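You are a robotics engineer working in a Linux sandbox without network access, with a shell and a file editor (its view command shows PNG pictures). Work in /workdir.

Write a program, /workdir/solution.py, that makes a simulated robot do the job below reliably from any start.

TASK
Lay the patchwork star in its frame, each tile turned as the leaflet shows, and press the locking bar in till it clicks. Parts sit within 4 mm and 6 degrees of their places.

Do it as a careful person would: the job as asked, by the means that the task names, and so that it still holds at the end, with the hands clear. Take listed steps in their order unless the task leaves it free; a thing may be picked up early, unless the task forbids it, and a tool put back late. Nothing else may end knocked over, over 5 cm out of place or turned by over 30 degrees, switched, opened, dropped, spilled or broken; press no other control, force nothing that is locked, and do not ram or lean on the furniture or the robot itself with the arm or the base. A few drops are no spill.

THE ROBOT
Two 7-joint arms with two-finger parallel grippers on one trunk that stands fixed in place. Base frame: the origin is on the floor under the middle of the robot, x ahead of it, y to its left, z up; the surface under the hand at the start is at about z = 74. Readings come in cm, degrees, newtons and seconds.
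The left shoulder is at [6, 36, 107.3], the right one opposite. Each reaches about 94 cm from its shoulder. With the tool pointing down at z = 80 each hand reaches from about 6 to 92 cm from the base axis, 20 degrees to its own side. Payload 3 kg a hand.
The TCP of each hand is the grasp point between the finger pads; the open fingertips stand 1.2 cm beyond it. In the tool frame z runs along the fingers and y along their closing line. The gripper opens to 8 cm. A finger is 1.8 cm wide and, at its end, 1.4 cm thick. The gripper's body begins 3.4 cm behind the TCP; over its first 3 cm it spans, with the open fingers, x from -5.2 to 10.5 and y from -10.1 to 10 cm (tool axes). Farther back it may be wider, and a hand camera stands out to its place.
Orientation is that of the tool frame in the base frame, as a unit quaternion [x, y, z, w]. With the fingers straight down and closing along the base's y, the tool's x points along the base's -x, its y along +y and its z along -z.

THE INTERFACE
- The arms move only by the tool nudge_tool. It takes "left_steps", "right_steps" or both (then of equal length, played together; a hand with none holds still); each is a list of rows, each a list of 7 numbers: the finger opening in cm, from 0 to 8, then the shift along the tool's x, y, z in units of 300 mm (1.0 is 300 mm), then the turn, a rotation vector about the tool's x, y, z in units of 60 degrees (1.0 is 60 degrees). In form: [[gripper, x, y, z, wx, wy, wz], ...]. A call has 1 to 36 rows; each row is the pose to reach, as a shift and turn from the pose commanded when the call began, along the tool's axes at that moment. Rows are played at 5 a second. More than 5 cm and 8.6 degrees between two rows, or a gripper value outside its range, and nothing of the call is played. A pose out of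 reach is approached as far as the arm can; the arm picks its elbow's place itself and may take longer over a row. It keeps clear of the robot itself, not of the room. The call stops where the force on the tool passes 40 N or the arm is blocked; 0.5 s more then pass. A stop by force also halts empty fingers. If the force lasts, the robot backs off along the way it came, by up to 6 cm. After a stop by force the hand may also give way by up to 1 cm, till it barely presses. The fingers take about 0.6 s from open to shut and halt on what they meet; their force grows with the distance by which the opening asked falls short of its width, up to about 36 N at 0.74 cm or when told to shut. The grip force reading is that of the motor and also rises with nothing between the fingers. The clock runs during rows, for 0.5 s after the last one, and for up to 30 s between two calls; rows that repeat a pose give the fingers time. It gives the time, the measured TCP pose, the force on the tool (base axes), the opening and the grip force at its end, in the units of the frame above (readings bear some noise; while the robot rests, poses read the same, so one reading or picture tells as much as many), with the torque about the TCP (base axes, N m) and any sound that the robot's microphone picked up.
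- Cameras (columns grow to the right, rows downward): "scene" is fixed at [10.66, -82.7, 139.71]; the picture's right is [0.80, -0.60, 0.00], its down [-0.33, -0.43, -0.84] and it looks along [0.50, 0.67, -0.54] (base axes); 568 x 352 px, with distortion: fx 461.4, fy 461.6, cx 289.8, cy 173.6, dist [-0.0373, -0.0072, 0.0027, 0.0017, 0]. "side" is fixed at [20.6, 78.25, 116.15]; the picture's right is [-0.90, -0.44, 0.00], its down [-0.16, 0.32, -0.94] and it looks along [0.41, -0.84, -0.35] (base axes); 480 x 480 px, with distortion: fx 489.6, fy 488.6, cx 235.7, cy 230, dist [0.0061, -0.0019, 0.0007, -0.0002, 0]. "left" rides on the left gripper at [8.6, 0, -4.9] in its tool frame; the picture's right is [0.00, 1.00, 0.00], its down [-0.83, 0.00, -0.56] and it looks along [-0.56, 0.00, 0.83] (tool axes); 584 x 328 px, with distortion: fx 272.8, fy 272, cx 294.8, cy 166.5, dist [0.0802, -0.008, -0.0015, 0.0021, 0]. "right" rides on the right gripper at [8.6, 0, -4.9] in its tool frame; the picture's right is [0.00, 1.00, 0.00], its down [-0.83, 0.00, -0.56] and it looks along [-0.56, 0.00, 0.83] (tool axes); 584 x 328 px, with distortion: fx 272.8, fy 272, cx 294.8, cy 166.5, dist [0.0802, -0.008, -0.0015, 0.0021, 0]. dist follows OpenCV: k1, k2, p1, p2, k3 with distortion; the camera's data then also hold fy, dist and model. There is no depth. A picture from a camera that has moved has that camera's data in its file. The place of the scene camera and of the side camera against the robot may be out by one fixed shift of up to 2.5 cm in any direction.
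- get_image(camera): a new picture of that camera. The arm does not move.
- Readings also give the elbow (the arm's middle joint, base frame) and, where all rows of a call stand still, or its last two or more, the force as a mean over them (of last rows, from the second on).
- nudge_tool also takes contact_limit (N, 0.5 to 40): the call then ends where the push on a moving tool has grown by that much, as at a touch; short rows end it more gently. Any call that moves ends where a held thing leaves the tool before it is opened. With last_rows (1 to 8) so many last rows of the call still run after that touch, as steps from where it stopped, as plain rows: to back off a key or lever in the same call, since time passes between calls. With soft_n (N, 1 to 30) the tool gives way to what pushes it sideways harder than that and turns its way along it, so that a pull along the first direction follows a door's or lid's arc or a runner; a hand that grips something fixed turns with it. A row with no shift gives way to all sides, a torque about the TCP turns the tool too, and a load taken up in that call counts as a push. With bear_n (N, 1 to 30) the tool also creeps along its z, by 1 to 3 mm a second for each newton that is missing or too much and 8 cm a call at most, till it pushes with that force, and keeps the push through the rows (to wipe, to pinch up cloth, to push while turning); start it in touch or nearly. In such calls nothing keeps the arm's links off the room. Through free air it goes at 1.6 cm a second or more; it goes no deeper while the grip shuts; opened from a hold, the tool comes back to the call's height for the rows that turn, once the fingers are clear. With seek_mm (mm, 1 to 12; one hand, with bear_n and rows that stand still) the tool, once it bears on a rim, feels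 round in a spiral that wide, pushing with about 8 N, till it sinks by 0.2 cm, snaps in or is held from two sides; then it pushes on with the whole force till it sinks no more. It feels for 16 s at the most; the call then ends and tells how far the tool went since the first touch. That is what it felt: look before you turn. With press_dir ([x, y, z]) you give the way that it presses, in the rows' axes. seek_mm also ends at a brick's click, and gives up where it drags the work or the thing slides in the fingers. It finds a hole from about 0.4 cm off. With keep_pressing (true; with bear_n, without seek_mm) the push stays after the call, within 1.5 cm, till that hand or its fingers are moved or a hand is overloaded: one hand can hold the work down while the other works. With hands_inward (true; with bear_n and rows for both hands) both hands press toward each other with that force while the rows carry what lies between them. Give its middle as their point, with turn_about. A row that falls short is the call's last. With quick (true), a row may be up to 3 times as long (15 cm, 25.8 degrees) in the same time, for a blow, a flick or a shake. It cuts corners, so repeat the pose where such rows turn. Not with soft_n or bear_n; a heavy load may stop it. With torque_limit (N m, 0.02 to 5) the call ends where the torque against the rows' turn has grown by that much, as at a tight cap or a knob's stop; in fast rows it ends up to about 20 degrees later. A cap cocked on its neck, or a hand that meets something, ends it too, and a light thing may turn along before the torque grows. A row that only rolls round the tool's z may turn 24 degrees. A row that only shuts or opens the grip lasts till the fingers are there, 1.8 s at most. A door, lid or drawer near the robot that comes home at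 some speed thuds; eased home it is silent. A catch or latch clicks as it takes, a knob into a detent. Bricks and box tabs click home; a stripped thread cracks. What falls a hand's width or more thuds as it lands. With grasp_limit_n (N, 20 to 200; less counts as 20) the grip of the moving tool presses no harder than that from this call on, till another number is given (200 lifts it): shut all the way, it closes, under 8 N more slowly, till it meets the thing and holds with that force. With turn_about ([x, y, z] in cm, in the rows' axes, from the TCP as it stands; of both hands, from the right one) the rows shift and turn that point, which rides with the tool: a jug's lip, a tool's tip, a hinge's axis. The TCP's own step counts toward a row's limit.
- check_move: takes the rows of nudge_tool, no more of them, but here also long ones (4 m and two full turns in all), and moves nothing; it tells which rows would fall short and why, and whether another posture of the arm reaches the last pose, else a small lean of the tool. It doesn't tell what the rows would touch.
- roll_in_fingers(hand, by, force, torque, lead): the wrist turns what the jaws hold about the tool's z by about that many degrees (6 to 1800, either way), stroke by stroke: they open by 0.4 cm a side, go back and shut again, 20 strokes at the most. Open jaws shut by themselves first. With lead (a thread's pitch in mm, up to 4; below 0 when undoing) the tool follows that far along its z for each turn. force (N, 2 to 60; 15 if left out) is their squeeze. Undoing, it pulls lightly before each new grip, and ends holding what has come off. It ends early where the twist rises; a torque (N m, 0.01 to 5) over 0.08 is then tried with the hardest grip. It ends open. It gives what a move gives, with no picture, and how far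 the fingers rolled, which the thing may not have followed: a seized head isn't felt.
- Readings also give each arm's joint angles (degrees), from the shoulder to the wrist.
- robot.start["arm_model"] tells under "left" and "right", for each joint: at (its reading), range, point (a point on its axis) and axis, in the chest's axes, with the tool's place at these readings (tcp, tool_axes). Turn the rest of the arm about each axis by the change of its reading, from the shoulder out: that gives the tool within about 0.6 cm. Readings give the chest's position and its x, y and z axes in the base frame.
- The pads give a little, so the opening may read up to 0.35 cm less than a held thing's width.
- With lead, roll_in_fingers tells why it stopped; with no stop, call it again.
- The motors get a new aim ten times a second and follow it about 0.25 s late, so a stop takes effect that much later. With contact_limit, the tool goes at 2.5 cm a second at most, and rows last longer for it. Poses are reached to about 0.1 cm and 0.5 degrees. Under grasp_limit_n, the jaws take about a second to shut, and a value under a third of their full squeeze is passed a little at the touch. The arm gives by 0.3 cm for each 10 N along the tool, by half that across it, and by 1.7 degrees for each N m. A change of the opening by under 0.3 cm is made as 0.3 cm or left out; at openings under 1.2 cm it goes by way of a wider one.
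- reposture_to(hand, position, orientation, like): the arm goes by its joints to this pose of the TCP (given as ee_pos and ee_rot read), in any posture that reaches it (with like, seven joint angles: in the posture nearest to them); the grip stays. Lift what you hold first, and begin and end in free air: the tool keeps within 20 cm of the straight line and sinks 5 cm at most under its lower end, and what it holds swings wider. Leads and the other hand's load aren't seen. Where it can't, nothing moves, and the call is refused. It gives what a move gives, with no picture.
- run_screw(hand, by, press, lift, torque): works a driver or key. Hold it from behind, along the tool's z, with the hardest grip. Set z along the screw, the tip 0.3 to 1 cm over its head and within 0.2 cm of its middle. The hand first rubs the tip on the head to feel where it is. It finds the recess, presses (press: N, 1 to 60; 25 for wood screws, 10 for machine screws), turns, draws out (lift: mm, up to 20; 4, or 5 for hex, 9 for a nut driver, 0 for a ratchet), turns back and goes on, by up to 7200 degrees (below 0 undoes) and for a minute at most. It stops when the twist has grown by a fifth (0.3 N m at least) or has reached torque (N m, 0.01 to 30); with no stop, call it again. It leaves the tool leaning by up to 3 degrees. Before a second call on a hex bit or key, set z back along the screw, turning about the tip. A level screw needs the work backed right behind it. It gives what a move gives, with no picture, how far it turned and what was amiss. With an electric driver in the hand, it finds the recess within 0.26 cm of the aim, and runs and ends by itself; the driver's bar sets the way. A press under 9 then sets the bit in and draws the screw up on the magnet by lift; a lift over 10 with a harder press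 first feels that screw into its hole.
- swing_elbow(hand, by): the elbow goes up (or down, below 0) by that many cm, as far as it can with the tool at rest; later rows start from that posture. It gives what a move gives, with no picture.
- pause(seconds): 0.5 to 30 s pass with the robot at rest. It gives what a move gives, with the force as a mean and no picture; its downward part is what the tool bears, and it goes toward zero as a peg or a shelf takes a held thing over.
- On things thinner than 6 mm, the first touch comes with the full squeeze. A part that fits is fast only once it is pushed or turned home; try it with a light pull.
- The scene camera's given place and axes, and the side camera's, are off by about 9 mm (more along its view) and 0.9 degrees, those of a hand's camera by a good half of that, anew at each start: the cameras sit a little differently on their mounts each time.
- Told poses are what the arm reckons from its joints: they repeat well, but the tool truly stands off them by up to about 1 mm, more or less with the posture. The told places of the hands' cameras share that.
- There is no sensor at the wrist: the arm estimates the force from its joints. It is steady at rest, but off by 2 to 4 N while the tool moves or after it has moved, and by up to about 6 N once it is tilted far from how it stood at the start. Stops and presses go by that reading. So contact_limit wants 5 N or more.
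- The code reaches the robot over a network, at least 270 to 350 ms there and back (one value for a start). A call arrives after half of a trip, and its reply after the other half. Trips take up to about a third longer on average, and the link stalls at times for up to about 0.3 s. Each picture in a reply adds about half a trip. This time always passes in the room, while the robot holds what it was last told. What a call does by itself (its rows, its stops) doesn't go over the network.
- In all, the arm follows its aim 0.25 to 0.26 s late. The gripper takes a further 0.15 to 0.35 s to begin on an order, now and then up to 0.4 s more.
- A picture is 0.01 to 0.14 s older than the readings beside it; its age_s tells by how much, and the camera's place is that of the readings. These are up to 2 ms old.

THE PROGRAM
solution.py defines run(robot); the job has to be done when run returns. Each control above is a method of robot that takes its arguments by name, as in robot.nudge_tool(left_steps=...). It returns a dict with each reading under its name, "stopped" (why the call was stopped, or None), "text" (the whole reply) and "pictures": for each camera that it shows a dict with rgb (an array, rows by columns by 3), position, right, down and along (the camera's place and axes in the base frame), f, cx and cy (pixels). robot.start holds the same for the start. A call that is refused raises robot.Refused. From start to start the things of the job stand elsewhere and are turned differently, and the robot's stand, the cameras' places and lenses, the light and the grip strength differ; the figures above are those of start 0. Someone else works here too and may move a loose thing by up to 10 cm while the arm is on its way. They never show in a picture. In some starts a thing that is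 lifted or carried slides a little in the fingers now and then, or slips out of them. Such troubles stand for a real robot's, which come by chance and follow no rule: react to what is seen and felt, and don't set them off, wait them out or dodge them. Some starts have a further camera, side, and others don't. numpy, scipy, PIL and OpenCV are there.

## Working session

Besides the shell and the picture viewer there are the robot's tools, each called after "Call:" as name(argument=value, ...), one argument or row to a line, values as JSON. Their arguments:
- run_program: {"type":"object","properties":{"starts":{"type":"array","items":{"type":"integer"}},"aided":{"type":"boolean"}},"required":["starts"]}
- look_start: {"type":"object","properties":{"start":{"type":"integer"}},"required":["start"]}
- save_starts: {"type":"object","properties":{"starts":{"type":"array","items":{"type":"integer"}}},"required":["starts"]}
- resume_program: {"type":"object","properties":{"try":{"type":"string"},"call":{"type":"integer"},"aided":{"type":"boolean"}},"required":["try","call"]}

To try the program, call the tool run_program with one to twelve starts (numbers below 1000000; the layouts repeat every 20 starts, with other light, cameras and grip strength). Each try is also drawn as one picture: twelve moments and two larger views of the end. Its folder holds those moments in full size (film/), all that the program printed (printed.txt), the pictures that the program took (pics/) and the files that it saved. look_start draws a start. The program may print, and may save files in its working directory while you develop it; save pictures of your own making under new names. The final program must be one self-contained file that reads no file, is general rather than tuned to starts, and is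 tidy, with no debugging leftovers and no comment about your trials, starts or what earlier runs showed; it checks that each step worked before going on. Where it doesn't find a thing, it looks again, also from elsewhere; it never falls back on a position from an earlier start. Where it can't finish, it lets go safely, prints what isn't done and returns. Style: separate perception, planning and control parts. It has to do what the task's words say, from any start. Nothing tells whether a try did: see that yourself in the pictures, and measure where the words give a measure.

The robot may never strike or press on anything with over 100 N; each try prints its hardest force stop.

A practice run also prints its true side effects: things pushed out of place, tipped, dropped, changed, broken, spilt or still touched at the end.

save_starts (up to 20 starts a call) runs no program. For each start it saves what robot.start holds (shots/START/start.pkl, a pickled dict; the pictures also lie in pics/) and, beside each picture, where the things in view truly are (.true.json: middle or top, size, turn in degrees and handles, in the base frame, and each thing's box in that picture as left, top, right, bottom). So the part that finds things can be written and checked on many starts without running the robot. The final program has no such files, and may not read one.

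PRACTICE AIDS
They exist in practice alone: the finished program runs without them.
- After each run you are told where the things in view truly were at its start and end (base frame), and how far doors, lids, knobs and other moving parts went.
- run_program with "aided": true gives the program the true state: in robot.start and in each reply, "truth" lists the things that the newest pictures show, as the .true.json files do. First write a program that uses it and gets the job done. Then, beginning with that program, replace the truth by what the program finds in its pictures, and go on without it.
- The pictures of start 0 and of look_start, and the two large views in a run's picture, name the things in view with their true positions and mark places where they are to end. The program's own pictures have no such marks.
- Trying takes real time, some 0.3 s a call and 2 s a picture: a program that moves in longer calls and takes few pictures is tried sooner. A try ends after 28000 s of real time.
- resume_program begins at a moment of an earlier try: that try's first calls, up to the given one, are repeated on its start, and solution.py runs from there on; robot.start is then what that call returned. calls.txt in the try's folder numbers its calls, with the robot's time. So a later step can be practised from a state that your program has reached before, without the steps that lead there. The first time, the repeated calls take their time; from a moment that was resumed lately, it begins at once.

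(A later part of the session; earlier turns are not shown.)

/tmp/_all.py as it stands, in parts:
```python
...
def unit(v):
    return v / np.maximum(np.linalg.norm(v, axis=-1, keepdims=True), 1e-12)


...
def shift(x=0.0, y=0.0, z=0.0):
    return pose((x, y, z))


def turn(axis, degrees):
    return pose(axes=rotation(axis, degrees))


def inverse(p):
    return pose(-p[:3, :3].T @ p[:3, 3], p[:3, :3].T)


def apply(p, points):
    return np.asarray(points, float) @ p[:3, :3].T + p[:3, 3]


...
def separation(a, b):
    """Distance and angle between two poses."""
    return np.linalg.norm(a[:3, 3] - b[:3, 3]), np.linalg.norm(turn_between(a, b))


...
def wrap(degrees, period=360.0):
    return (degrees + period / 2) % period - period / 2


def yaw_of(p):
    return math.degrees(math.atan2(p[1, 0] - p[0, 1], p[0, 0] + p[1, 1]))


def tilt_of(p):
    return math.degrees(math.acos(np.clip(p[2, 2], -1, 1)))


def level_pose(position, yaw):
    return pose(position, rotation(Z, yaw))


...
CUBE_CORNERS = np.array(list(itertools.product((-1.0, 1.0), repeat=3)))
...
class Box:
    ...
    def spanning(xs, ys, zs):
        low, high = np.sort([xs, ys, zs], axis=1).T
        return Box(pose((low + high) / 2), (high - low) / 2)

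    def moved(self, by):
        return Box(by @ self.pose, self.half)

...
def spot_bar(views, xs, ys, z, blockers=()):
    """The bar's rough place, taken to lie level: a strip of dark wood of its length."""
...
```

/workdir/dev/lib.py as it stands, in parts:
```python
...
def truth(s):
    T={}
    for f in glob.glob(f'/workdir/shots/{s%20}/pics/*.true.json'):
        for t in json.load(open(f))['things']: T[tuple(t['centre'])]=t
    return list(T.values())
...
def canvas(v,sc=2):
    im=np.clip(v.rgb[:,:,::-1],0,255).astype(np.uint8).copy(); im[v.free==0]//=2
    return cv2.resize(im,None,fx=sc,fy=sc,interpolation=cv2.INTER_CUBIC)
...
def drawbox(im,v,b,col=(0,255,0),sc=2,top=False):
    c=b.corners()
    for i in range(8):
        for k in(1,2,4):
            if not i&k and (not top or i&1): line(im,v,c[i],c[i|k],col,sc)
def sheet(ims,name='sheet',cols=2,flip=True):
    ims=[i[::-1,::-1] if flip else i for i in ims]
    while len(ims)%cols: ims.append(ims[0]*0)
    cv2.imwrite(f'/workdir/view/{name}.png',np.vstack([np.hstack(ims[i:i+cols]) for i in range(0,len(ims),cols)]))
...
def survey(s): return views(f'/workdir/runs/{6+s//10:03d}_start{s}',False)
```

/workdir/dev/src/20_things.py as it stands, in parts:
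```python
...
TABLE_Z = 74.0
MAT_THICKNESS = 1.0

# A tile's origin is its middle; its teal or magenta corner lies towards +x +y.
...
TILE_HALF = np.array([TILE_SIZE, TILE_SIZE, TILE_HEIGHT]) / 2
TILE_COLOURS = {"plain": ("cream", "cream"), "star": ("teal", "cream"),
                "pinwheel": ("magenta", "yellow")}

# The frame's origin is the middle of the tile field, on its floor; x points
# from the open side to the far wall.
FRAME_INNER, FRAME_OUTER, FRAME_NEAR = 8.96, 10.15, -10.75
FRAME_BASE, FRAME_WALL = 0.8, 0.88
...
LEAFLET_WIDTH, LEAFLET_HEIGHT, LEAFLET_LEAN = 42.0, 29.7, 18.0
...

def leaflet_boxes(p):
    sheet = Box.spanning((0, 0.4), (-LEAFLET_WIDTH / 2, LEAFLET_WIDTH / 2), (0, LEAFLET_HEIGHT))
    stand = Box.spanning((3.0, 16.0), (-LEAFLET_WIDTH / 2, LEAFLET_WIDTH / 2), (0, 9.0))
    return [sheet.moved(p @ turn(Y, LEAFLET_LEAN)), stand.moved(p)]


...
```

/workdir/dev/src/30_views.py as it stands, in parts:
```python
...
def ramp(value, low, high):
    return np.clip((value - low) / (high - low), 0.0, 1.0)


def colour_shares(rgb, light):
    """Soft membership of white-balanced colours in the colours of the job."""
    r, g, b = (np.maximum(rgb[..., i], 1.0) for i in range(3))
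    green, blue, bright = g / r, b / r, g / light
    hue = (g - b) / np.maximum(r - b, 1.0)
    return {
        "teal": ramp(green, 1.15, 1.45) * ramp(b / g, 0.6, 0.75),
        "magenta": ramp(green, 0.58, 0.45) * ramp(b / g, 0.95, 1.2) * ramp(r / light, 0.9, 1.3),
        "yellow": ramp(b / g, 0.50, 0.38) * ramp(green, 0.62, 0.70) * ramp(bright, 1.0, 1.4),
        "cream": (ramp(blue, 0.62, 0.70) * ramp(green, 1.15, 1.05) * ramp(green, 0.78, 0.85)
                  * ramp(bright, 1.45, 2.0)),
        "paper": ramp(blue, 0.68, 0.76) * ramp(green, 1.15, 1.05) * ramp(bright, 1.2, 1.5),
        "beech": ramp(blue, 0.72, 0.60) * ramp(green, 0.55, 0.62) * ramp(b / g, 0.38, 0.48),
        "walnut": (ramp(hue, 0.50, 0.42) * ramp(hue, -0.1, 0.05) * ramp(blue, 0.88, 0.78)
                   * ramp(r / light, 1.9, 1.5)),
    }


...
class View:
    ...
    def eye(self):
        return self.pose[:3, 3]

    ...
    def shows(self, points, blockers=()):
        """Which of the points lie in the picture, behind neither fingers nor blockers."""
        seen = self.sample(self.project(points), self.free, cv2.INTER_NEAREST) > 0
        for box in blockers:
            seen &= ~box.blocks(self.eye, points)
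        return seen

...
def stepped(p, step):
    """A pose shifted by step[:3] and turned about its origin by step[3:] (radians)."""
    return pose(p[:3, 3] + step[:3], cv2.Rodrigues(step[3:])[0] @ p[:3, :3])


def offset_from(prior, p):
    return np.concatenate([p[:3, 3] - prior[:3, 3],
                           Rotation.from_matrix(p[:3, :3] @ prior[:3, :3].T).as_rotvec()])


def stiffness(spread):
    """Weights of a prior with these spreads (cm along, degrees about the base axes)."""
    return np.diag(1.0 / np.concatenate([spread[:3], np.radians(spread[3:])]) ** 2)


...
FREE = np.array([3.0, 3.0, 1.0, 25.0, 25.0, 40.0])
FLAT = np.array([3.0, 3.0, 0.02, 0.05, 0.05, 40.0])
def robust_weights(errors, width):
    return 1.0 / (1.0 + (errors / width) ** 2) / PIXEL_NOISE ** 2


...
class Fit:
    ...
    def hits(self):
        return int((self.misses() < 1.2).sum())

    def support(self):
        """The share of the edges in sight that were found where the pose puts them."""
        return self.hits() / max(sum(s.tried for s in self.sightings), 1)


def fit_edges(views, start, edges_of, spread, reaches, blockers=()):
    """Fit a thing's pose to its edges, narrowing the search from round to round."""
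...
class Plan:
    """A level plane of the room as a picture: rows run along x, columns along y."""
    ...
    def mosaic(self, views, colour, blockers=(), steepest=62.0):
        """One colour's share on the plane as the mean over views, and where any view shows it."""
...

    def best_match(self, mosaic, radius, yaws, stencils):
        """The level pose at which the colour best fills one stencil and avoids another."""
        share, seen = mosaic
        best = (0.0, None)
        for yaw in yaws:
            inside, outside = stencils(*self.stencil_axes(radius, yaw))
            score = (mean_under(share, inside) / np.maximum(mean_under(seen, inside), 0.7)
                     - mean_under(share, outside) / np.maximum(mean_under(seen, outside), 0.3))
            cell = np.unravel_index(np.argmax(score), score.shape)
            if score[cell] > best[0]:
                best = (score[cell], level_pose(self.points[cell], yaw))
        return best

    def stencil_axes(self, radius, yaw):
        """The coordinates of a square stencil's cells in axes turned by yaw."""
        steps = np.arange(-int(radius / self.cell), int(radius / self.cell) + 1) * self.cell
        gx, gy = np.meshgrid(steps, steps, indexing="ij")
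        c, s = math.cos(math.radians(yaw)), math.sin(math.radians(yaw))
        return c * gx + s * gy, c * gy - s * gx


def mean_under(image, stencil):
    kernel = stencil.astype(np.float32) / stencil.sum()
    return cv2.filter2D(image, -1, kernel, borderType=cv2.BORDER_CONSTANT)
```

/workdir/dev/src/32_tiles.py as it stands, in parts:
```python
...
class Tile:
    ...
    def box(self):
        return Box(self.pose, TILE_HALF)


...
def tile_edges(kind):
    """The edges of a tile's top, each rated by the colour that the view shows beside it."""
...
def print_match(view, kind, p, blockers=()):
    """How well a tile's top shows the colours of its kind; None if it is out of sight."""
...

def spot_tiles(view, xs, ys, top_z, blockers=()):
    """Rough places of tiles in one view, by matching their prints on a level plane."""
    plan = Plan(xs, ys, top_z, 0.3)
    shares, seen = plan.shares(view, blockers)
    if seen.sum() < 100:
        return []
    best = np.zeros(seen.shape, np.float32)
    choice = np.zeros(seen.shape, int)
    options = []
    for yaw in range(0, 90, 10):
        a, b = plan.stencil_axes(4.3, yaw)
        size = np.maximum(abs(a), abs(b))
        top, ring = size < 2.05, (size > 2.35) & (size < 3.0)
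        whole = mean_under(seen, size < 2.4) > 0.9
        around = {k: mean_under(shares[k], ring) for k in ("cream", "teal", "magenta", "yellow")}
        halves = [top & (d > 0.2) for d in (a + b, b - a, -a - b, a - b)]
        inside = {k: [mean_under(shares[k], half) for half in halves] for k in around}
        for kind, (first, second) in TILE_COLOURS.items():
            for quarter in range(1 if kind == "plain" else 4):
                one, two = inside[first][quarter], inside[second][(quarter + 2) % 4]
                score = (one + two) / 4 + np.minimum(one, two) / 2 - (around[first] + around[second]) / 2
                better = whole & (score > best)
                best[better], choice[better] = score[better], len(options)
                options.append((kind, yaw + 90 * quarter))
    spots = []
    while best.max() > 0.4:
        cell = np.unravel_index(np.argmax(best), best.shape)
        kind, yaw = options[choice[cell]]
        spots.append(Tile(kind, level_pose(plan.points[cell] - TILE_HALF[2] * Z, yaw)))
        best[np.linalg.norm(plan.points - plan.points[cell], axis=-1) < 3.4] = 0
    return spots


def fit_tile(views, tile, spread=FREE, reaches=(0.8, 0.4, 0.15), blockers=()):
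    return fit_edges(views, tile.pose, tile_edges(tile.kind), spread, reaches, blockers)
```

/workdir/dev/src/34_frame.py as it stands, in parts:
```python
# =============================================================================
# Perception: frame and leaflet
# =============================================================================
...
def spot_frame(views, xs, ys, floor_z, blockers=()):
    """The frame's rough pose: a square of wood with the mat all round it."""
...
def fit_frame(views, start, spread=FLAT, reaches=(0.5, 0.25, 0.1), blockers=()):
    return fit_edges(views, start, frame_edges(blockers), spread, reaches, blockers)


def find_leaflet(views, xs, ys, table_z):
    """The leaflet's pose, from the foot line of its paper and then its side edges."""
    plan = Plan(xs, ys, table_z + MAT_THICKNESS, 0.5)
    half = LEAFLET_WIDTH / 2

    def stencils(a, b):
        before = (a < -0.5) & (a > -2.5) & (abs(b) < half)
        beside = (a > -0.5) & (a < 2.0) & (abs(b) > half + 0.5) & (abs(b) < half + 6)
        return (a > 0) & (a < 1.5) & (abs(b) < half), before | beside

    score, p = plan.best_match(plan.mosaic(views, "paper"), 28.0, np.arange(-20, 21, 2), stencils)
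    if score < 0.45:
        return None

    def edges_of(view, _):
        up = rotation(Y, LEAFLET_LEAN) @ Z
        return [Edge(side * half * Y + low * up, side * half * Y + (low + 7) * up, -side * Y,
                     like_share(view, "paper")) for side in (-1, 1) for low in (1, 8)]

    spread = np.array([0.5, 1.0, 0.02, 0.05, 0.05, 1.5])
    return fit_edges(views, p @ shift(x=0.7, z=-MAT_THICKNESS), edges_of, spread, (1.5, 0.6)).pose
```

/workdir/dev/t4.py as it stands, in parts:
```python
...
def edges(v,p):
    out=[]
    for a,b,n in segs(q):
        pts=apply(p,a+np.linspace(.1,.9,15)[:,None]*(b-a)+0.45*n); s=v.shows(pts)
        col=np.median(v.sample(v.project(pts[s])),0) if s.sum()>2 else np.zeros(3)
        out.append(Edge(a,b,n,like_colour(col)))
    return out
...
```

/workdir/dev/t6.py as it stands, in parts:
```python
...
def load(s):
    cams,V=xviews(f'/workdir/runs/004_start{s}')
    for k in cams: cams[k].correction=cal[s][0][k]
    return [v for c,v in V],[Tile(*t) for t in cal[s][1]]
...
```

View /workdir/view/sheet.png

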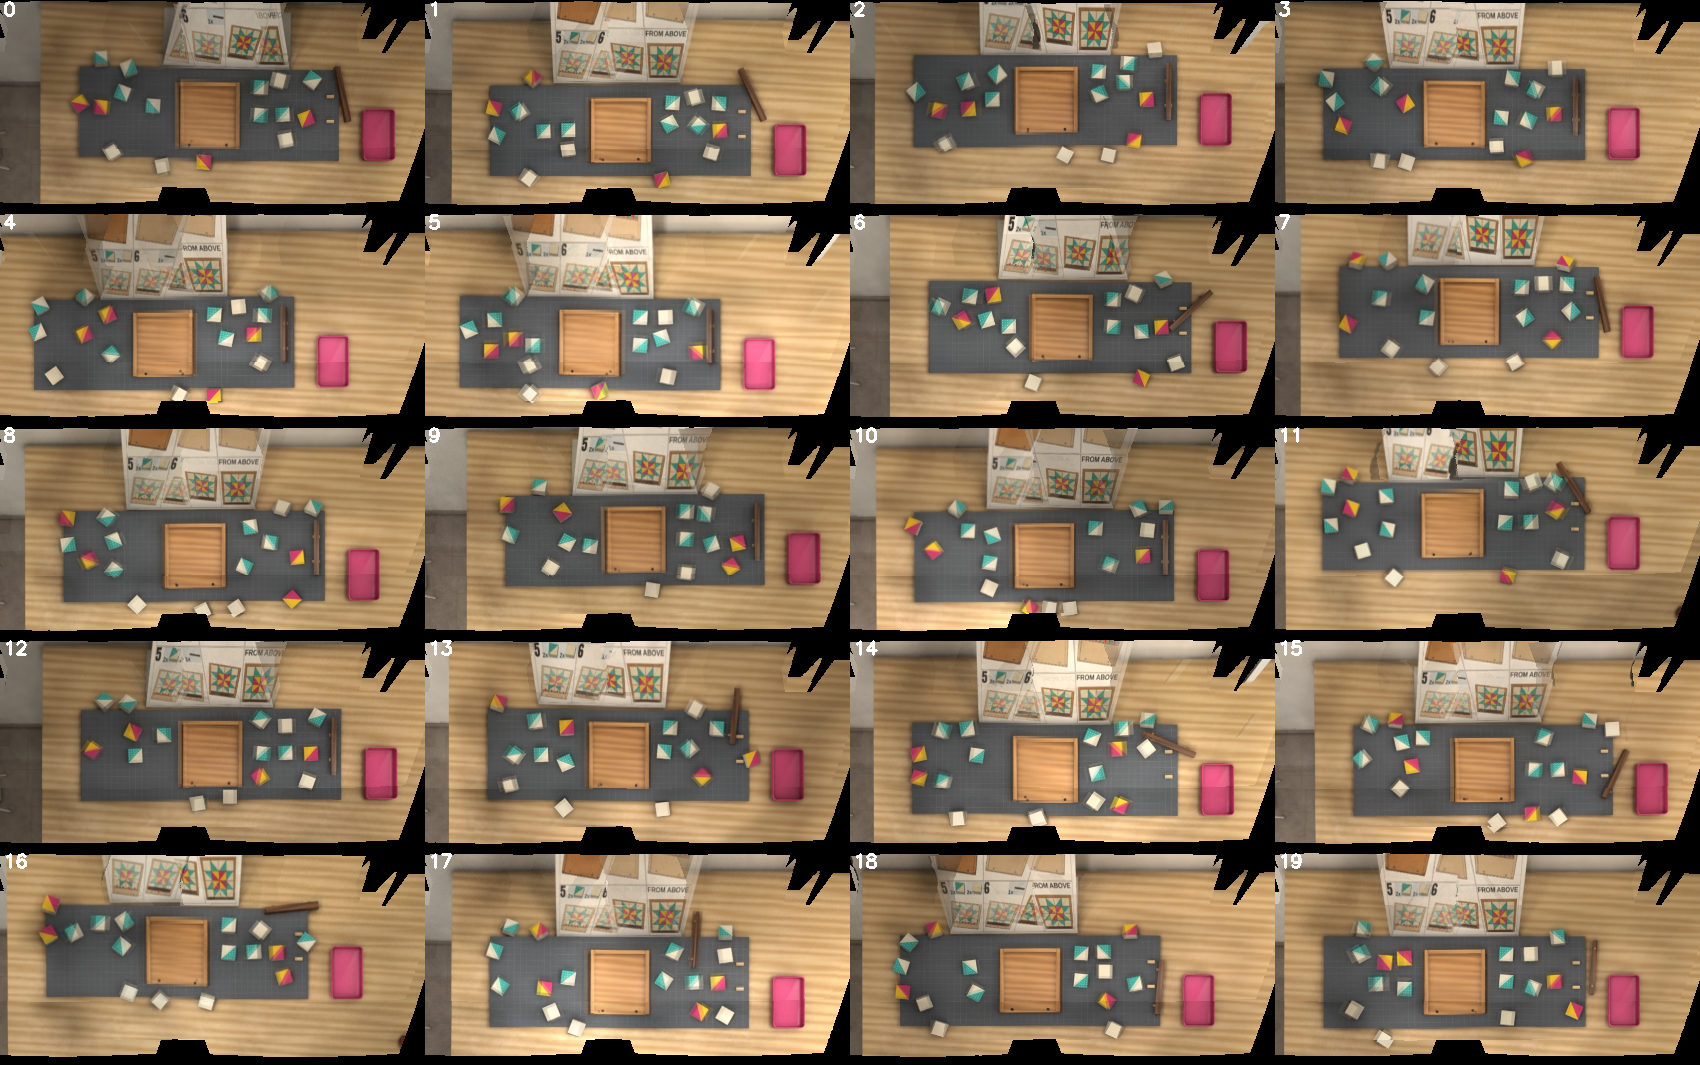

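```bash
cd /workdir && python3 - <<'EOF'
p='/workdir/dev/src/32_tiles.py'
s=open(p).read()
i=s.index('def spot_tiles')
s=s[:i]+'''def spot_tiles(view, xs, ys, top_z, blockers=()):
    """Rough places of tiles in one view, by matching their prints on a level plane."""
    plan = Plan(xs, ys, top_z, 0.3)
    shares, seen = plan.shares(view, blockers)
    colours = ("cream", "teal", "magenta", "yellow")
    radius = np.hypot(*plan.stencil_axes(4.3, 0))
    filled = mean_under(np.max([shares[k] for k in colours], axis=0), radius < 2.0)
    cells = np.nonzero((filled > 0.5) & (mean_under(seen, radius < 2.7) > 0.9))
    patches = {k: np.lib.stride_tricks.sliding_window_view(np.pad(shares[k], len(radius) // 2), radius.shape)
               [cells].reshape(-1, radius.size) for k in colours}
    options, scores = [], []
    for yaw in range(0, 90, 10):
        a, b = (c.ravel() for c in plan.stencil_axes(4.3, yaw))
        size = np.maximum(abs(a), abs(b))
        halves = [(size < 2.05) & (d > 0.2) for d in (a + b, b - a, -a - b, a - b)]
        stencils = np.array(halves + [(size > 2.35) & (size < 3.0)], np.float32).T
        means = {k: (patches[k] @ stencils / stencils.sum(0)).T for k in colours}
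        for kind, (first, second) in TILE_COLOURS.items():
            around = (means[first][4] + means[second][4]) / 2
            for quarter in range(1 if kind == "plain" else 4):
                one, two = means[first][quarter], means[second][(quarter + 2) % 4]
                scores.append((one + two) / 4 + np.minimum(one, two) / 2 - around)
                options.append((kind, yaw + 90 * quarter))
    best, choice, points = np.max(scores, axis=0), np.argmax(scores, axis=0), plan.points[cells]
    spots = []
    while best.max(initial=0) > 0.35:
        cell = np.argmax(best)
        kind, yaw = options[choice[cell]]
        spots.append(Tile(kind, level_pose(points[cell] - TILE_HALF[2] * Z, yaw)))
        best[np.linalg.norm(points - points[cell], axis=1) < 3.4] = 0
    return spots


def fit_tile(view, tile, spread=FREE, reaches=(0.8, 0.4, 0.15), blockers=()):
    return fit_edges([view], tile.pose, tile_edges(tile.kind), spread, reaches, blockers)


def shows_tile(view, p, blockers=()):
    """Whether a tile at this pose has its whole top in the picture and turned to the camera."""
    corners = apply(p, CUBE_CORNERS[1::2] * (TILE_HALF + [0.1, 0.1, 0]))
    return view.shows(corners, blockers).all() and unit(view.eye - p[:3, 3]) @ p[:3, 2] > 0.45


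def confirms(view, kind, fit):
    return (fit.support() >= 0.75 and fit.hits() >= 11
            and (print_match(view, kind, fit.pose) or 0) > 0.55)


def detect_tiles(view, xs, ys, top_z, blockers=()):
    """The tiles that one view shows whole, each with the fit of its edges."""
    found = []
    for spot in spot_tiles(view, xs, ys, top_z, blockers):
        fit = fit_tile(view, spot)
        if not confirms(view, spot.kind, fit):
            fit = fit_tile(view, Tile(spot.kind, fit.pose))
        if confirms(view, spot.kind, fit) and shows_tile(view, fit.pose):
            found.append((Tile(spot.kind, fit.pose), fit))
    return found


def turned_like(tile, p):
    """A tile's pose; of a plain tile's four equal poses, the one nearest to p."""
    turns = (0, 90, 180, 270) if tile.kind == "plain" else (0,)
    return min((tile.pose @ turn(Z, a) for a in turns), key=lambda q: separation(q, p)[1])


'''
open(p,'w').write(s)

p='/workdir/dev/src/30_views.py'
s=open(p).read()
s=s.replace('''        "beech":''','''        "mat": (ramp(blue, 0.80, 0.88) * ramp(blue, 1.35, 1.25) * ramp(abs(g * g / (r * b) - 1), 0.2, 0.12)
                * ramp(bright, 1.75, 1.45)),
        "beech":''')
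s=s.replace('''    def best_match(''','''    def largest_patch(self, mosaic, closing):
        """The pose and half sizes of the rectangle round a colour's largest patch, or None."""
        kernel = np.ones((2 * int(closing / self.cell) + 1,) * 2, np.uint8)
        mask = cv2.morphologyEx((mosaic[0] > 0.5).astype(np.uint8), cv2.MORPH_OPEN, kernel)
        count, labels, stats, _ = cv2.connectedComponentsWithStats(mask)
        if count < 2:
            return None
        points = self.points[labels == 1 + np.argmax(stats[1:, cv2.CC_STAT_AREA])]
        middle, size, angle = cv2.minAreaRect(points[:, :2].astype(np.float32))
        return level_pose((*middle, points[0, 2]), angle), (np.array(size) + self.cell) / 2

    def best_match(''').replace('closing','narrowest')
open(p,'w').write(s)

p='/workdir/dev/src/34_frame.py'
s=open(p).read()
s=s.replace("# Perception: frame and leaflet","# Perception: frame, leaflet, mat and tray")
s=s.replace('''def find_leaflet(views, xs, ys, table_z):
    """The leaflet's pose, from the foot line of its paper and then its side edges."""
    plan = Plan(xs, ys, table_z + MAT_THICKNESS, 0.5)
    half = LEAFLET_WIDTH / 2
''','''def find_leaflet(views, xs, ys, table_z):
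    """The leaflet's pose, from the foot line of its paper and then its side edges."""
    plan = Plan(xs, ys, table_z + MAT_THICKNESS, 0.5)
    half = LEAFLET_WIDTH / 2
''')
s=s.rstrip()+'''


def find_mat(views, xs, ys, table_z, blockers=()):
    plan = Plan(xs, ys, table_z + MAT_THICKNESS, 0.25)
    patch = plan.largest_patch(plan.mosaic(views, "mat", blockers, 50.0), 0.6)
    if patch is None:
        return None
    half_height = MAT_THICKNESS / 2
    return Box(patch[0] @ shift(z=-half_height), np.append(patch[1], half_height))


def find_tray(views, xs, ys, table_z, blockers=()):
    plan = Plan(xs, ys, table_z + TRAY_HEIGHT / 2, 0.5)
    patch = plan.largest_patch(plan.mosaic(views, "magenta", blockers), 2.5)
    return patch and Box(patch[0], np.append(patch[1] + 1.2, TRAY_HEIGHT / 2))


'''
open(p,'w').write(s)
p='/workdir/dev/src/20_things.py'
s=open(p).read()
s=s.replace("MAT_THICKNESS = 1.0\n","MAT_THICKNESS, TRAY_HEIGHT = 1.0, 3.0\n")
s=s.replace('''# The frame's origin''','''# The leaflet's pattern, row by row from the far wall and from left to right:
# each tile's kind and the corner in which its teal or magenta half lies.
FAR_LEFT, NEAR_LEFT, NEAR_RIGHT, FAR_RIGHT = 0, 90, 180, 270
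PATTERN = (
    (("plain", FAR_LEFT), ("star", NEAR_LEFT), ("star", NEAR_RIGHT), ("plain", FAR_LEFT)),
    (("star", FAR_RIGHT), ("pinwheel", NEAR_LEFT), ("pinwheel", FAR_LEFT), ("star", FAR_LEFT)),
    (("star", NEAR_RIGHT), ("pinwheel", NEAR_RIGHT), ("pinwheel", FAR_RIGHT), ("star", NEAR_LEFT)),
    (("plain", FAR_LEFT), ("star", FAR_LEFT), ("star", FAR_RIGHT), ("plain", FAR_LEFT)))

# The frame's origin''')
s=s.replace('''def leaflet_boxes''','''@dataclass(frozen=True)
class Cell:
    row: int
    column: int
    kind: str
    yaw: float

    def pose(self, pitch=FRAME_INNER / 2):
        """The tile's pose in the frame, with the rows and columns `pitch` apart."""
        first = 0.75 * FRAME_INNER
        return level_pose((first - pitch * self.row, first - pitch * self.column, TILE_HALF[2]), self.yaw)

    def __str__(self):
        return f"the {self.kind} tile of row {self.row + 1}, place {self.column + 1}"


CELLS = [Cell(i, j, *entry) for i, row in enumerate(PATTERN) for j, entry in enumerate(row)]


def frame_boxes(p):
    across, along = (-FRAME_OUTER, FRAME_OUTER), (FRAME_NEAR, FRAME_OUTER)
    wall, height = np.array([FRAME_INNER, FRAME_OUTER]), (0, FRAME_WALL)
    boxes = [Box.spanning(along, across, (-FRAME_BASE, 0)), Box.spanning(wall, across, height),
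             Box.spanning(along, wall, height), Box.spanning(along, -wall, height)]
    return [box.moved(p) for box in boxes]


def leaflet_boxes''')
open(p,'w').write(s)
EOF
cat > dev/src/37_calibration.py <<'EOF'
# =============================================================================
# Perception: the cameras' seats, from tiles seen in many views
# =============================================================================
MOUNT_SPREAD = np.array([0.5, 0.5, 0.5, 0.6, 0.6, 0.6])


def gather_tiles(views, xs, ys, top_z, blockers):
    """Each tile that the views show, with all its sightings."""
    seen = [pair for view in views for pair in detect_tiles(view, xs, ys, top_z, blockers)]
    seen.sort(key=lambda pair: np.linalg.norm(pair[1].sightings[0].view.eye - pair[0].pose[:3, 3]))
    sightings = {}
    for tile, fit in seen:
        same = [known for known in sightings if np.linalg.norm((known.pose - tile.pose)[:2, 3]) < 3.3]
        if not same:
            sightings[tile] = fit.sightings
        elif same[0].kind == tile.kind:
            tile.pose = turned_like(tile, same[0].pose)
            if abs(wrap(yaw_of(tile.pose) - yaw_of(same[0].pose))) < 12:
                sightings[same[0]] += fit_tile(fit.sightings[0].view, tile, reaches=(0.15,)).sightings
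    return sightings


def adjust_bundle(sightings, cameras, table_z, levels):
    """Fit all tiles, the cameras' seats and the table's height together; gives that height.

    `levels` tells for the tiles that lie flat how high their middles are over the table.
    """
    tiles = list(sightings)
    priors = [level_pose(tile.pose[:3, 3], yaw_of(tile.pose)) for tile in tiles]
    size = 6 * (len(tiles) + len(cameras)) + 1
    blocks = {thing: np.arange(6 * k, 6 * k + 6) for k, thing in enumerate(tiles + cameras)}
    for width in (20.0, 10.0, 5.0, 3.0, 2.0, 1.5, 1.0, 1.0):
        normal, slope = np.zeros((size, size)), np.zeros(size)

        def add(columns, jacobian, weights, errors):
            normal[np.ix_(columns, columns)] += jacobian.T @ weights @ jacobian
            slope[columns] += jacobian.T @ weights @ errors

        add([-1], np.eye(1), np.eye(1), [table_z - TABLE_Z])
        for camera in cameras:
            add(blocks[camera], np.eye(6), stiffness(MOUNT_SPREAD), offset_from(np.eye(4), camera.correction))
        for tile, prior in zip(tiles, priors):
            prior[2, 3] = table_z + levels.get(tile, MAT_THICKNESS + TILE_HALF[2])
            add(np.append(blocks[tile], -1), np.column_stack([np.eye(6), -np.eye(6)[2]]),
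                stiffness(FLAT if tile in levels else FREE), offset_from(prior, tile.pose))
            for sighting in sightings[tile]:
                errors, by_tile, by_camera = sighting.errors(tile.pose)
                add(np.append(blocks[tile], blocks[sighting.view.camera]), np.hstack([by_tile, by_camera]),
                    np.diag(robust_weights(errors, width)), errors)
        step = -np.linalg.solve(normal, slope)
        table_z += step[-1]
        for tile in tiles:
            tile.pose = stepped(tile.pose, step[blocks[tile]])
        for camera in cameras:
            camera.correction = camera.correction @ stepped(np.eye(4), step[blocks[camera]])
    return table_z


def calibrate(sightings, cameras, table_z):
    """Adjust freely first, then again with the level tiles held to the mat or the table."""
    adjust_bundle(sightings, cameras, table_z, {})
    heights = {tile: tile.pose[2, 3] for tile in sightings if tilt_of(tile.pose) < 3.5}
    if not heights:
        return table_z
    on_mat = np.percentile(list(heights.values()), 65)
    levels = {tile: TILE_HALF[2] + (MAT_THICKNESS if z > on_mat - 0.5 else 0.0)
              for tile, z in heights.items() if min(abs(z - on_mat), abs(z - on_mat + MAT_THICKNESS)) < 0.3}
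    return adjust_bundle(sightings, cameras, on_mat - MAT_THICKNESS - TILE_HALF[2], levels)


EOF
cat > dev/t8.py <<'EOF'
from lib import *
XS,YS=(35,105),(-80,60); out={}
for s in (map(int,sys.argv[1].split(',')) if len(sys.argv)>1 else range(20)):
    cams,V=survey(s); S=[V[i] for i in(0,1,2,3,9,10,11,12)]; t0=time.time()
    F=spot_frame(S,XS,(-35,35),75.8); L=find_leaflet(S,(F[0,3]+8,F[0,3]+28),(F[1,3]-45,F[1,3]+45),74); LB=leaflet_boxes(L); t1=time.time()
    G=gather_tiles(V,XS,YS,76.6,LB); t2=time.time()
    tz=calibrate(G,list(cams.values()),74.); t3=time.time()
    tiles=list(G); B=[t.box() for t in tiles]
    F=spot_frame(S,XS,(-35,35),tz+1.8); f=fit_frame(V,F,blockers=B); L=find_leaflet(S,(F[0,3]+8,F[0,3]+28),(F[1,3]-45,F[1,3]+45),tz); LB=leaflet_boxes(L)
    M=find_mat(S,XS,YS,tz,LB); T=find_tray(S,XS,YS,tz,LB); b=spot_bar(S,XS,YS,tz+2,LB); t4=time.time()
    E=[]
    for t in truth(s):
        a=min(tiles,key=lambda a:np.linalg.norm(a.pose[:3,3]-t['centre']))
        E.append([*(a.pose[:3,3]-t['centre']),wrap(yaw_of(a.pose)-t['yaw'],90 if a.kind=='plain' else 360),tilt_of(a.pose)-t['tilt']])
    E=np.array(E); c=f.pose[:3,3]; mc=M.corners()-c; tc=T.corners()-c
    print(s,len(tiles),'tz %.2f'%tz,'mean',E.mean(0)[:3],'max',abs(E).max(0),'F',c[:2],'%.1f %.2f'%(yaw_of(f.pose),f.support()),'L',(L[:3,3]-c)[:2],'%.0f'%yaw_of(L),'M',mc.min(0)[:2].round(1),mc.max(0)[:2].round(1),'T',tc.min(0)[:2].round(),tc.max(0)[:2].round(),'b',b is not None,'%.0f %.0f %.0f %.0f'%(t1-t0,t2-t1,t3-t2,t4-t3),flush=True)
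    out[s]=dict(tz=tz,frame=f.pose,leaflet=L,mat=(M.pose,M.half),tray=(T.pose,T.half),bar=b,tiles=[(t.kind,t.pose) for t in tiles],cams={k:c.correction for k,c in cams.items()})
if len(sys.argv)<2: pickle.dump(out,open('scenes.pkl','wb'))
EOF
cd dev && python3 t8.py 2>&1 | tail -30
```

```text
0 16 tz 74.02 mean [0.01 0.05 0.  ] max [0.36 0.14 0.4  1.17 3.85] F [67.26 -8.94] -0.1 0.98 L [16.45 -5.82] -2 M [-14.9 -42.9] [15.4 42.8] T [-16. -62.] [  3. -49.] b True 2 14 1 10
1 18 tz 74.01 mean [-0.02 -0.13 -0.  ] max [0.19 0.22 0.16 0.76 1.11] F [62.34 -4.14] 0.1 0.95 L [16.67  1.18] 0 M [-15. -43.] [14.8 43. ] T [-16. -62.] [  3. -49.] b True 1 15 1 10
2 16 tz 74.02 mean [-0.07 -0.02  0.  ] max [0.14 0.1  0.16 0.55 1.07] F [72.24 -4.03] -0.1 0.95 L [15.53  0.08] -1 M [-14.9 -42.8] [15.1 42.9] T [-16. -62.] [  3. -49.] b True 1 12 1 11
3 16 tz 73.86 mean [-0.04  0.05 -0.14] max [0.12 0.13 0.16 1.17 0.61] F [67.29  1.04] -0.4 0.94 L [15.69  0.01] -0 M [-14.9 -42.7] [15.1 42.8] T [-16. -62.] [  3. -49.] b True 1 12 1 8
4 14 tz 73.96 mean [ 1.8  -1.91  0.06] max [ 18.09  15.37   0.93 106.09  11.97] F [62.38  5.97] -0.1 0.96 L [15.78  0.06] -1 M [-15.2 -42.8] [15.9 42.8] T [-16. -62.] [  3. -49.] b True 1 10 1 9
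5 16 tz 73.96 mean [0.02 0.03 0.01] max [0.12 0.33 0.74 0.78 4.94] F [62.32  6.03] 0.2 0.97 L [15.89 -0.07] -0 M [-14.9 -42.9] [15.3 42.8] T [-16. -62.] [  3. -49.] b True 1 12 1 9
6 19 tz 74.12 mean [ 0.09 -0.02  0.12] max [0.19 0.05 0.17 1.07 1.25] F [67.44 -9.03] 0.1 0.98 L [16.86 -0.71] 0 M [-15.1 -42.8] [14.9 42.9] T [-16. -62.] [  3. -49.] b True 1 12 1 10
7 20 tz 74.06 mean [0.06 0.06 0.04] max [0.27 0.14 0.17 1.9  0.74] F [72.36 -3.9 ] 0.0 0.95 L [16.61 -0.85] 1 M [-15. -43.] [15.  42.8] T [-16. -62.] [  3. -49.] b True 1 12 1 10
8 15 tz 74.01 mean [ 0.05 -0.73  0.04] max [ 1.02 11.06  0.49  7.4  11.42] F [62.32 -4.05] 0.0 0.96 L [16.37  1.24] 0 M [-14.9 -42.8] [15.1 42.9] T [-16. -62.] [  3. -49.] b True 2 13 1 10
9 18 tz 74.00 mean [ 0.06  0.02 -0.01] max [0.16 0.1  0.09 1.   0.46] F [67.41 -9.  ] 0.2 0.98 L [15.83  0.03] -0 M [-15.2 -42.9] [15.3 43. ] T [-16. -62.] [  3. -49.] b True 1 10 0 7
10 14 tz 74.03 mean [ 0.06 -1.32 -0.04] max [ 0.19 13.77  0.58 40.38 15.  ] F [62.4  -4.03] 0.3 0.97 L [16.74 -1.98] -0 M [-15.  -42.8] [15.  42.7] T [-16. -62.] [  3. -49.] b True 1 11 1 8
11 17 tz 74.00 mean [ 0.02 -0.04  0.  ] max [0.15 0.06 0.13 0.76 0.87] F [72.34  0.97] 0.2 0.95 L [15.66 -0.04] 1 M [-15.  -42.8] [15.3 42.7] T [-16. -62.] [  4. -49.] b True 1 11 1 10
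12 18 tz 74.05 mean [ 0.05 -0.01  0.05] max [0.14 0.05 0.13 1.05 0.73] F [67.39 -9.03] 0.1 0.97 L [16.53  0.66] -1 M [-15.  -42.8] [15.  42.9] T [-16. -62.] [  4. -49.] b True 1 13 1 9
13 17 tz 73.98 mean [-0.02 -0.03 -0.02] max [0.09 0.12 0.1  1.34 1.23] F [67.27 -4.05] 0.1 0.94 L [16.9   5.46] -0 M [-14.9 -42.8] [14.9 42.9] T [-16. -62.] [  4. -49.] b True 1 13 1 10
14 19 tz 74.00 mean [ 0.02 -0.04  0.  ] max [0.1  0.11 0.03 1.13 1.03] F [62.36 -4.07] 0.1 0.97 L [15.97  0.08] 0 M [-15.  -42.8] [15.5 42.9] T [-16. -62.] [  3. -49.] b True 1 14 0 9
15 16 tz 73.89 mean [-0.05 -0.1  -0.1 ] max [0.1  0.22 0.17 1.42 1.39] F [62.29 -9.18] -0.1 0.97 L [16.79  1.76] 1 M [-14.9 -42.9] [14.8 43.1] T [-16. -62.] [  3. -49.] b True 1 12 1 10
16 18 tz 73.97 mean [-0.05  0.07  0.02] max [0.57 0.18 0.75 1.27 5.26] F [72.27  1.09] -0.2 0.94 L [16.72  0.72] 1 M [-14.9 -43. ] [14.9 42.8] T [-16. -62.] [  3. -49.] b True 1 8 0 6
17 18 tz 73.98 mean [0.02 0.07 0.05] max [0.05 0.18 1.12 1.15 2.79] F [62.34 -3.92] 0.0 0.97 L [16.   -0.08] 1 M [-15.  -42.7] [15.3 42.8] T [-16. -62.] [  3. -49.] b True 2 13 1 9
18 18 tz 73.96 mean [-0.04 -0.11 -0.04] max [0.14 0.17 0.07 0.71 1.34] F [62.27  0.89] 0.2 0.97 L [16.52  5.32] 0 M [-14.9 -42.8] [15.1 43. ] T [-16. -62.] [  3. -49.] b True 1 9 1 7
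19 16 tz 73.99 mean [-0.03 -0.04 -0.  ] max [0.1  0.15 0.11 0.53 0.08] F [62.27  0.97] 0.0 0.96 L [15.79 -0.04] 0 M [-14.9 -43.1] [15.1 42.9] T [-16. -62.] [  3. -50.] b True 1 10 0 7
```

```bash
cd /workdir/dev && cat > t9.py <<'EOF'
from lib import *
SC=pickle.load(open('scenes.pkl','rb'))
for s,sc in SC.items():
    T=truth(s); o=[]
    for k,p in sc['tiles']:
        if min(np.linalg.norm(p[:2,3]-t['centre'][:2]) for t in T)>2: o.append((k[:3],apply(inverse(sc['leaflet']),p[:3,3]).round(1).tolist(),round(tilt_of(p))))
    m=[t['centre'] for t in T if min(np.linalg.norm(p[:2,3]-t['centre'][:2]) for k,p in sc['tiles'])>2]
    print(s,o,'miss',m)
EOF
python3 t9.py; python3 - <<'EOF'
import sys; sys.path.insert(0,'/workdir/dev')
from lib import *
import cProfile,pstats
cams,V=survey(7); SC=pickle.load(open('/workdir/dev/scenes.pkl','rb'))[7]
pr=cProfile.Profile(); pr.enable(); gather_tiles(V[:6],(35,105),(-80,60),76.6,leaflet_boxes(SC['leaflet'])); pr.disable(); pstats.Stats(pr).sort_stats('cumtime').print_stats(14)
EOF
```

```text
0 [] miss []
1 [('pla', [-1.8, 18.8, 2.1], 15), ('pla', [-1.2, -7.7, 2.0], 7)] miss []
2 [] miss []
3 [] miss []
4 [] miss [[45.3, 0.7, 75.5], [44.6, -10.6, 74.9]]
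5 [] miss []
6 [('pla', [-0.3, -18.9, 2.7], 49), ('pla', [-3.1, -4.0, 5.5], 28), ('pla', [-2.1, 19.0, 2.1], 9)] miss []
7 [('pla', [-1.5, 8.4, 2.2], 26), ('pla', [1.9, -19.2, 0.4], 51), ('pla', [-0.6, -10.4, 3.1], 60), ('pla', [-0.8, -0.8, 2.3], 23)] miss []
8 [] miss [[43.9, -6.6, 74.9]]
9 [('pla', [-2.3, 0.7, 5.2], 44), ('pla', [-2.7, 9.4, 2.8], 15)] miss []
10 [] miss [[45.1, 0.9, 75.5], [45.0, -6.3, 75.4]]
11 [('pla', [-0.5, -2.2, 2.4], 2)] miss []
12 [('pla', [-1.8, -6.0, 3.4], 56), ('pla', [-1.4, 19.0, 2.2], 39)] miss []
13 [('pla', [-0.4, -1.9, 2.2], 36)] miss []
14 [('pla', [-2.3, -2.4, 5.9], 35), ('pla', [-1.1, -7.8, 2.3], 19), ('pla', [-1.7, 18.8, 2.0], 18)] miss []
15 [] miss []
16 [('pla', [1.0, -19.1, 1.0], 25), ('pla', [-1.7, -8.6, 2.3], 15)] miss []
17 [('pla', [-1.3, -7.6, 2.1], 8), ('pla', [-0.6, -2.3, 2.1], 16)] miss []
18 [('pla', [-1.7, 18.6, 1.9], 19), ('pla', [0.7, -19.5, 2.2], 48)] miss []
19 [] miss []
         1080904 function calls in 5.118 seconds

   Ordered by: cumulative time
   List reduced from 251 to 14 due to restriction <14>

   ncalls  tottime  percall  cumtime  percall filename:lineno(function)
        1    0.001    0.001    5.118    5.118 /tmp/_all.py:877(gather_tiles)
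        6    0.010    0.002    4.778    0.796 /tmp/_all.py:697(detect_tiles)
       74    0.001    0.000    3.794    0.051 /tmp/_all.py:682(fit_tile)
       74    0.007    0.000    3.793    0.051 /tmp/_all.py:524(fit_edges)
      190    0.022    0.000    2.100    0.011 /tmp/_all.py:456(sight)
      836    0.499    0.001    2.049    0.002 /tmp/_all.py:401(trace_edge)
      190    0.059    0.000    1.219    0.006 /tmp/_all.py:494(solve_pose)
        6    0.226    0.038    1.092    0.182 /tmp/_all.py:649(spot_tiles)
        6    0.022    0.004    0.644    0.107 /tmp/_all.py:542(shares)
     1389    0.024    0.000    0.643    0.000 /tmp/_all.py:335(shows)
     1300    0.073    0.000    0.594    0.000 /tmp/_all.py:358(errors)
      190    0.034    0.000    0.462    0.002 /tmp/_all.py:618(edges_of)
     1140    0.162    0.000    0.428    0.000 /tmp/_all.py:475(offset_from)
```

```bash
cd /workdir/dev && cat >> lib.py <<'EOF'
def scene_views(s):
    SC=pickle.load(open('/workdir/dev/scenes.pkl','rb'))[s]; cams,V=survey(s)
    for k in cams: cams[k].correction=SC['cams'][k]
    return SC,V
EOF
cat > t10.py <<'EOF'
from lib import *
ims=[]
for s,idx in((14,(1,14)),(6,(5,15))):
    SC,V=scene_views(s)
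    for i in idx:
        v=V[i]; im=canvas(v,1.3); drawbox(im,v,leaflet_boxes(SC['leaflet'])[0],(0,0,255),1.3); drawbox(im,v,Box(*SC['mat']),(0,255,0),1.3); ims.append(im)
sheet(ims)
EOF
python3 t10.py
```

```text
(no output)
```

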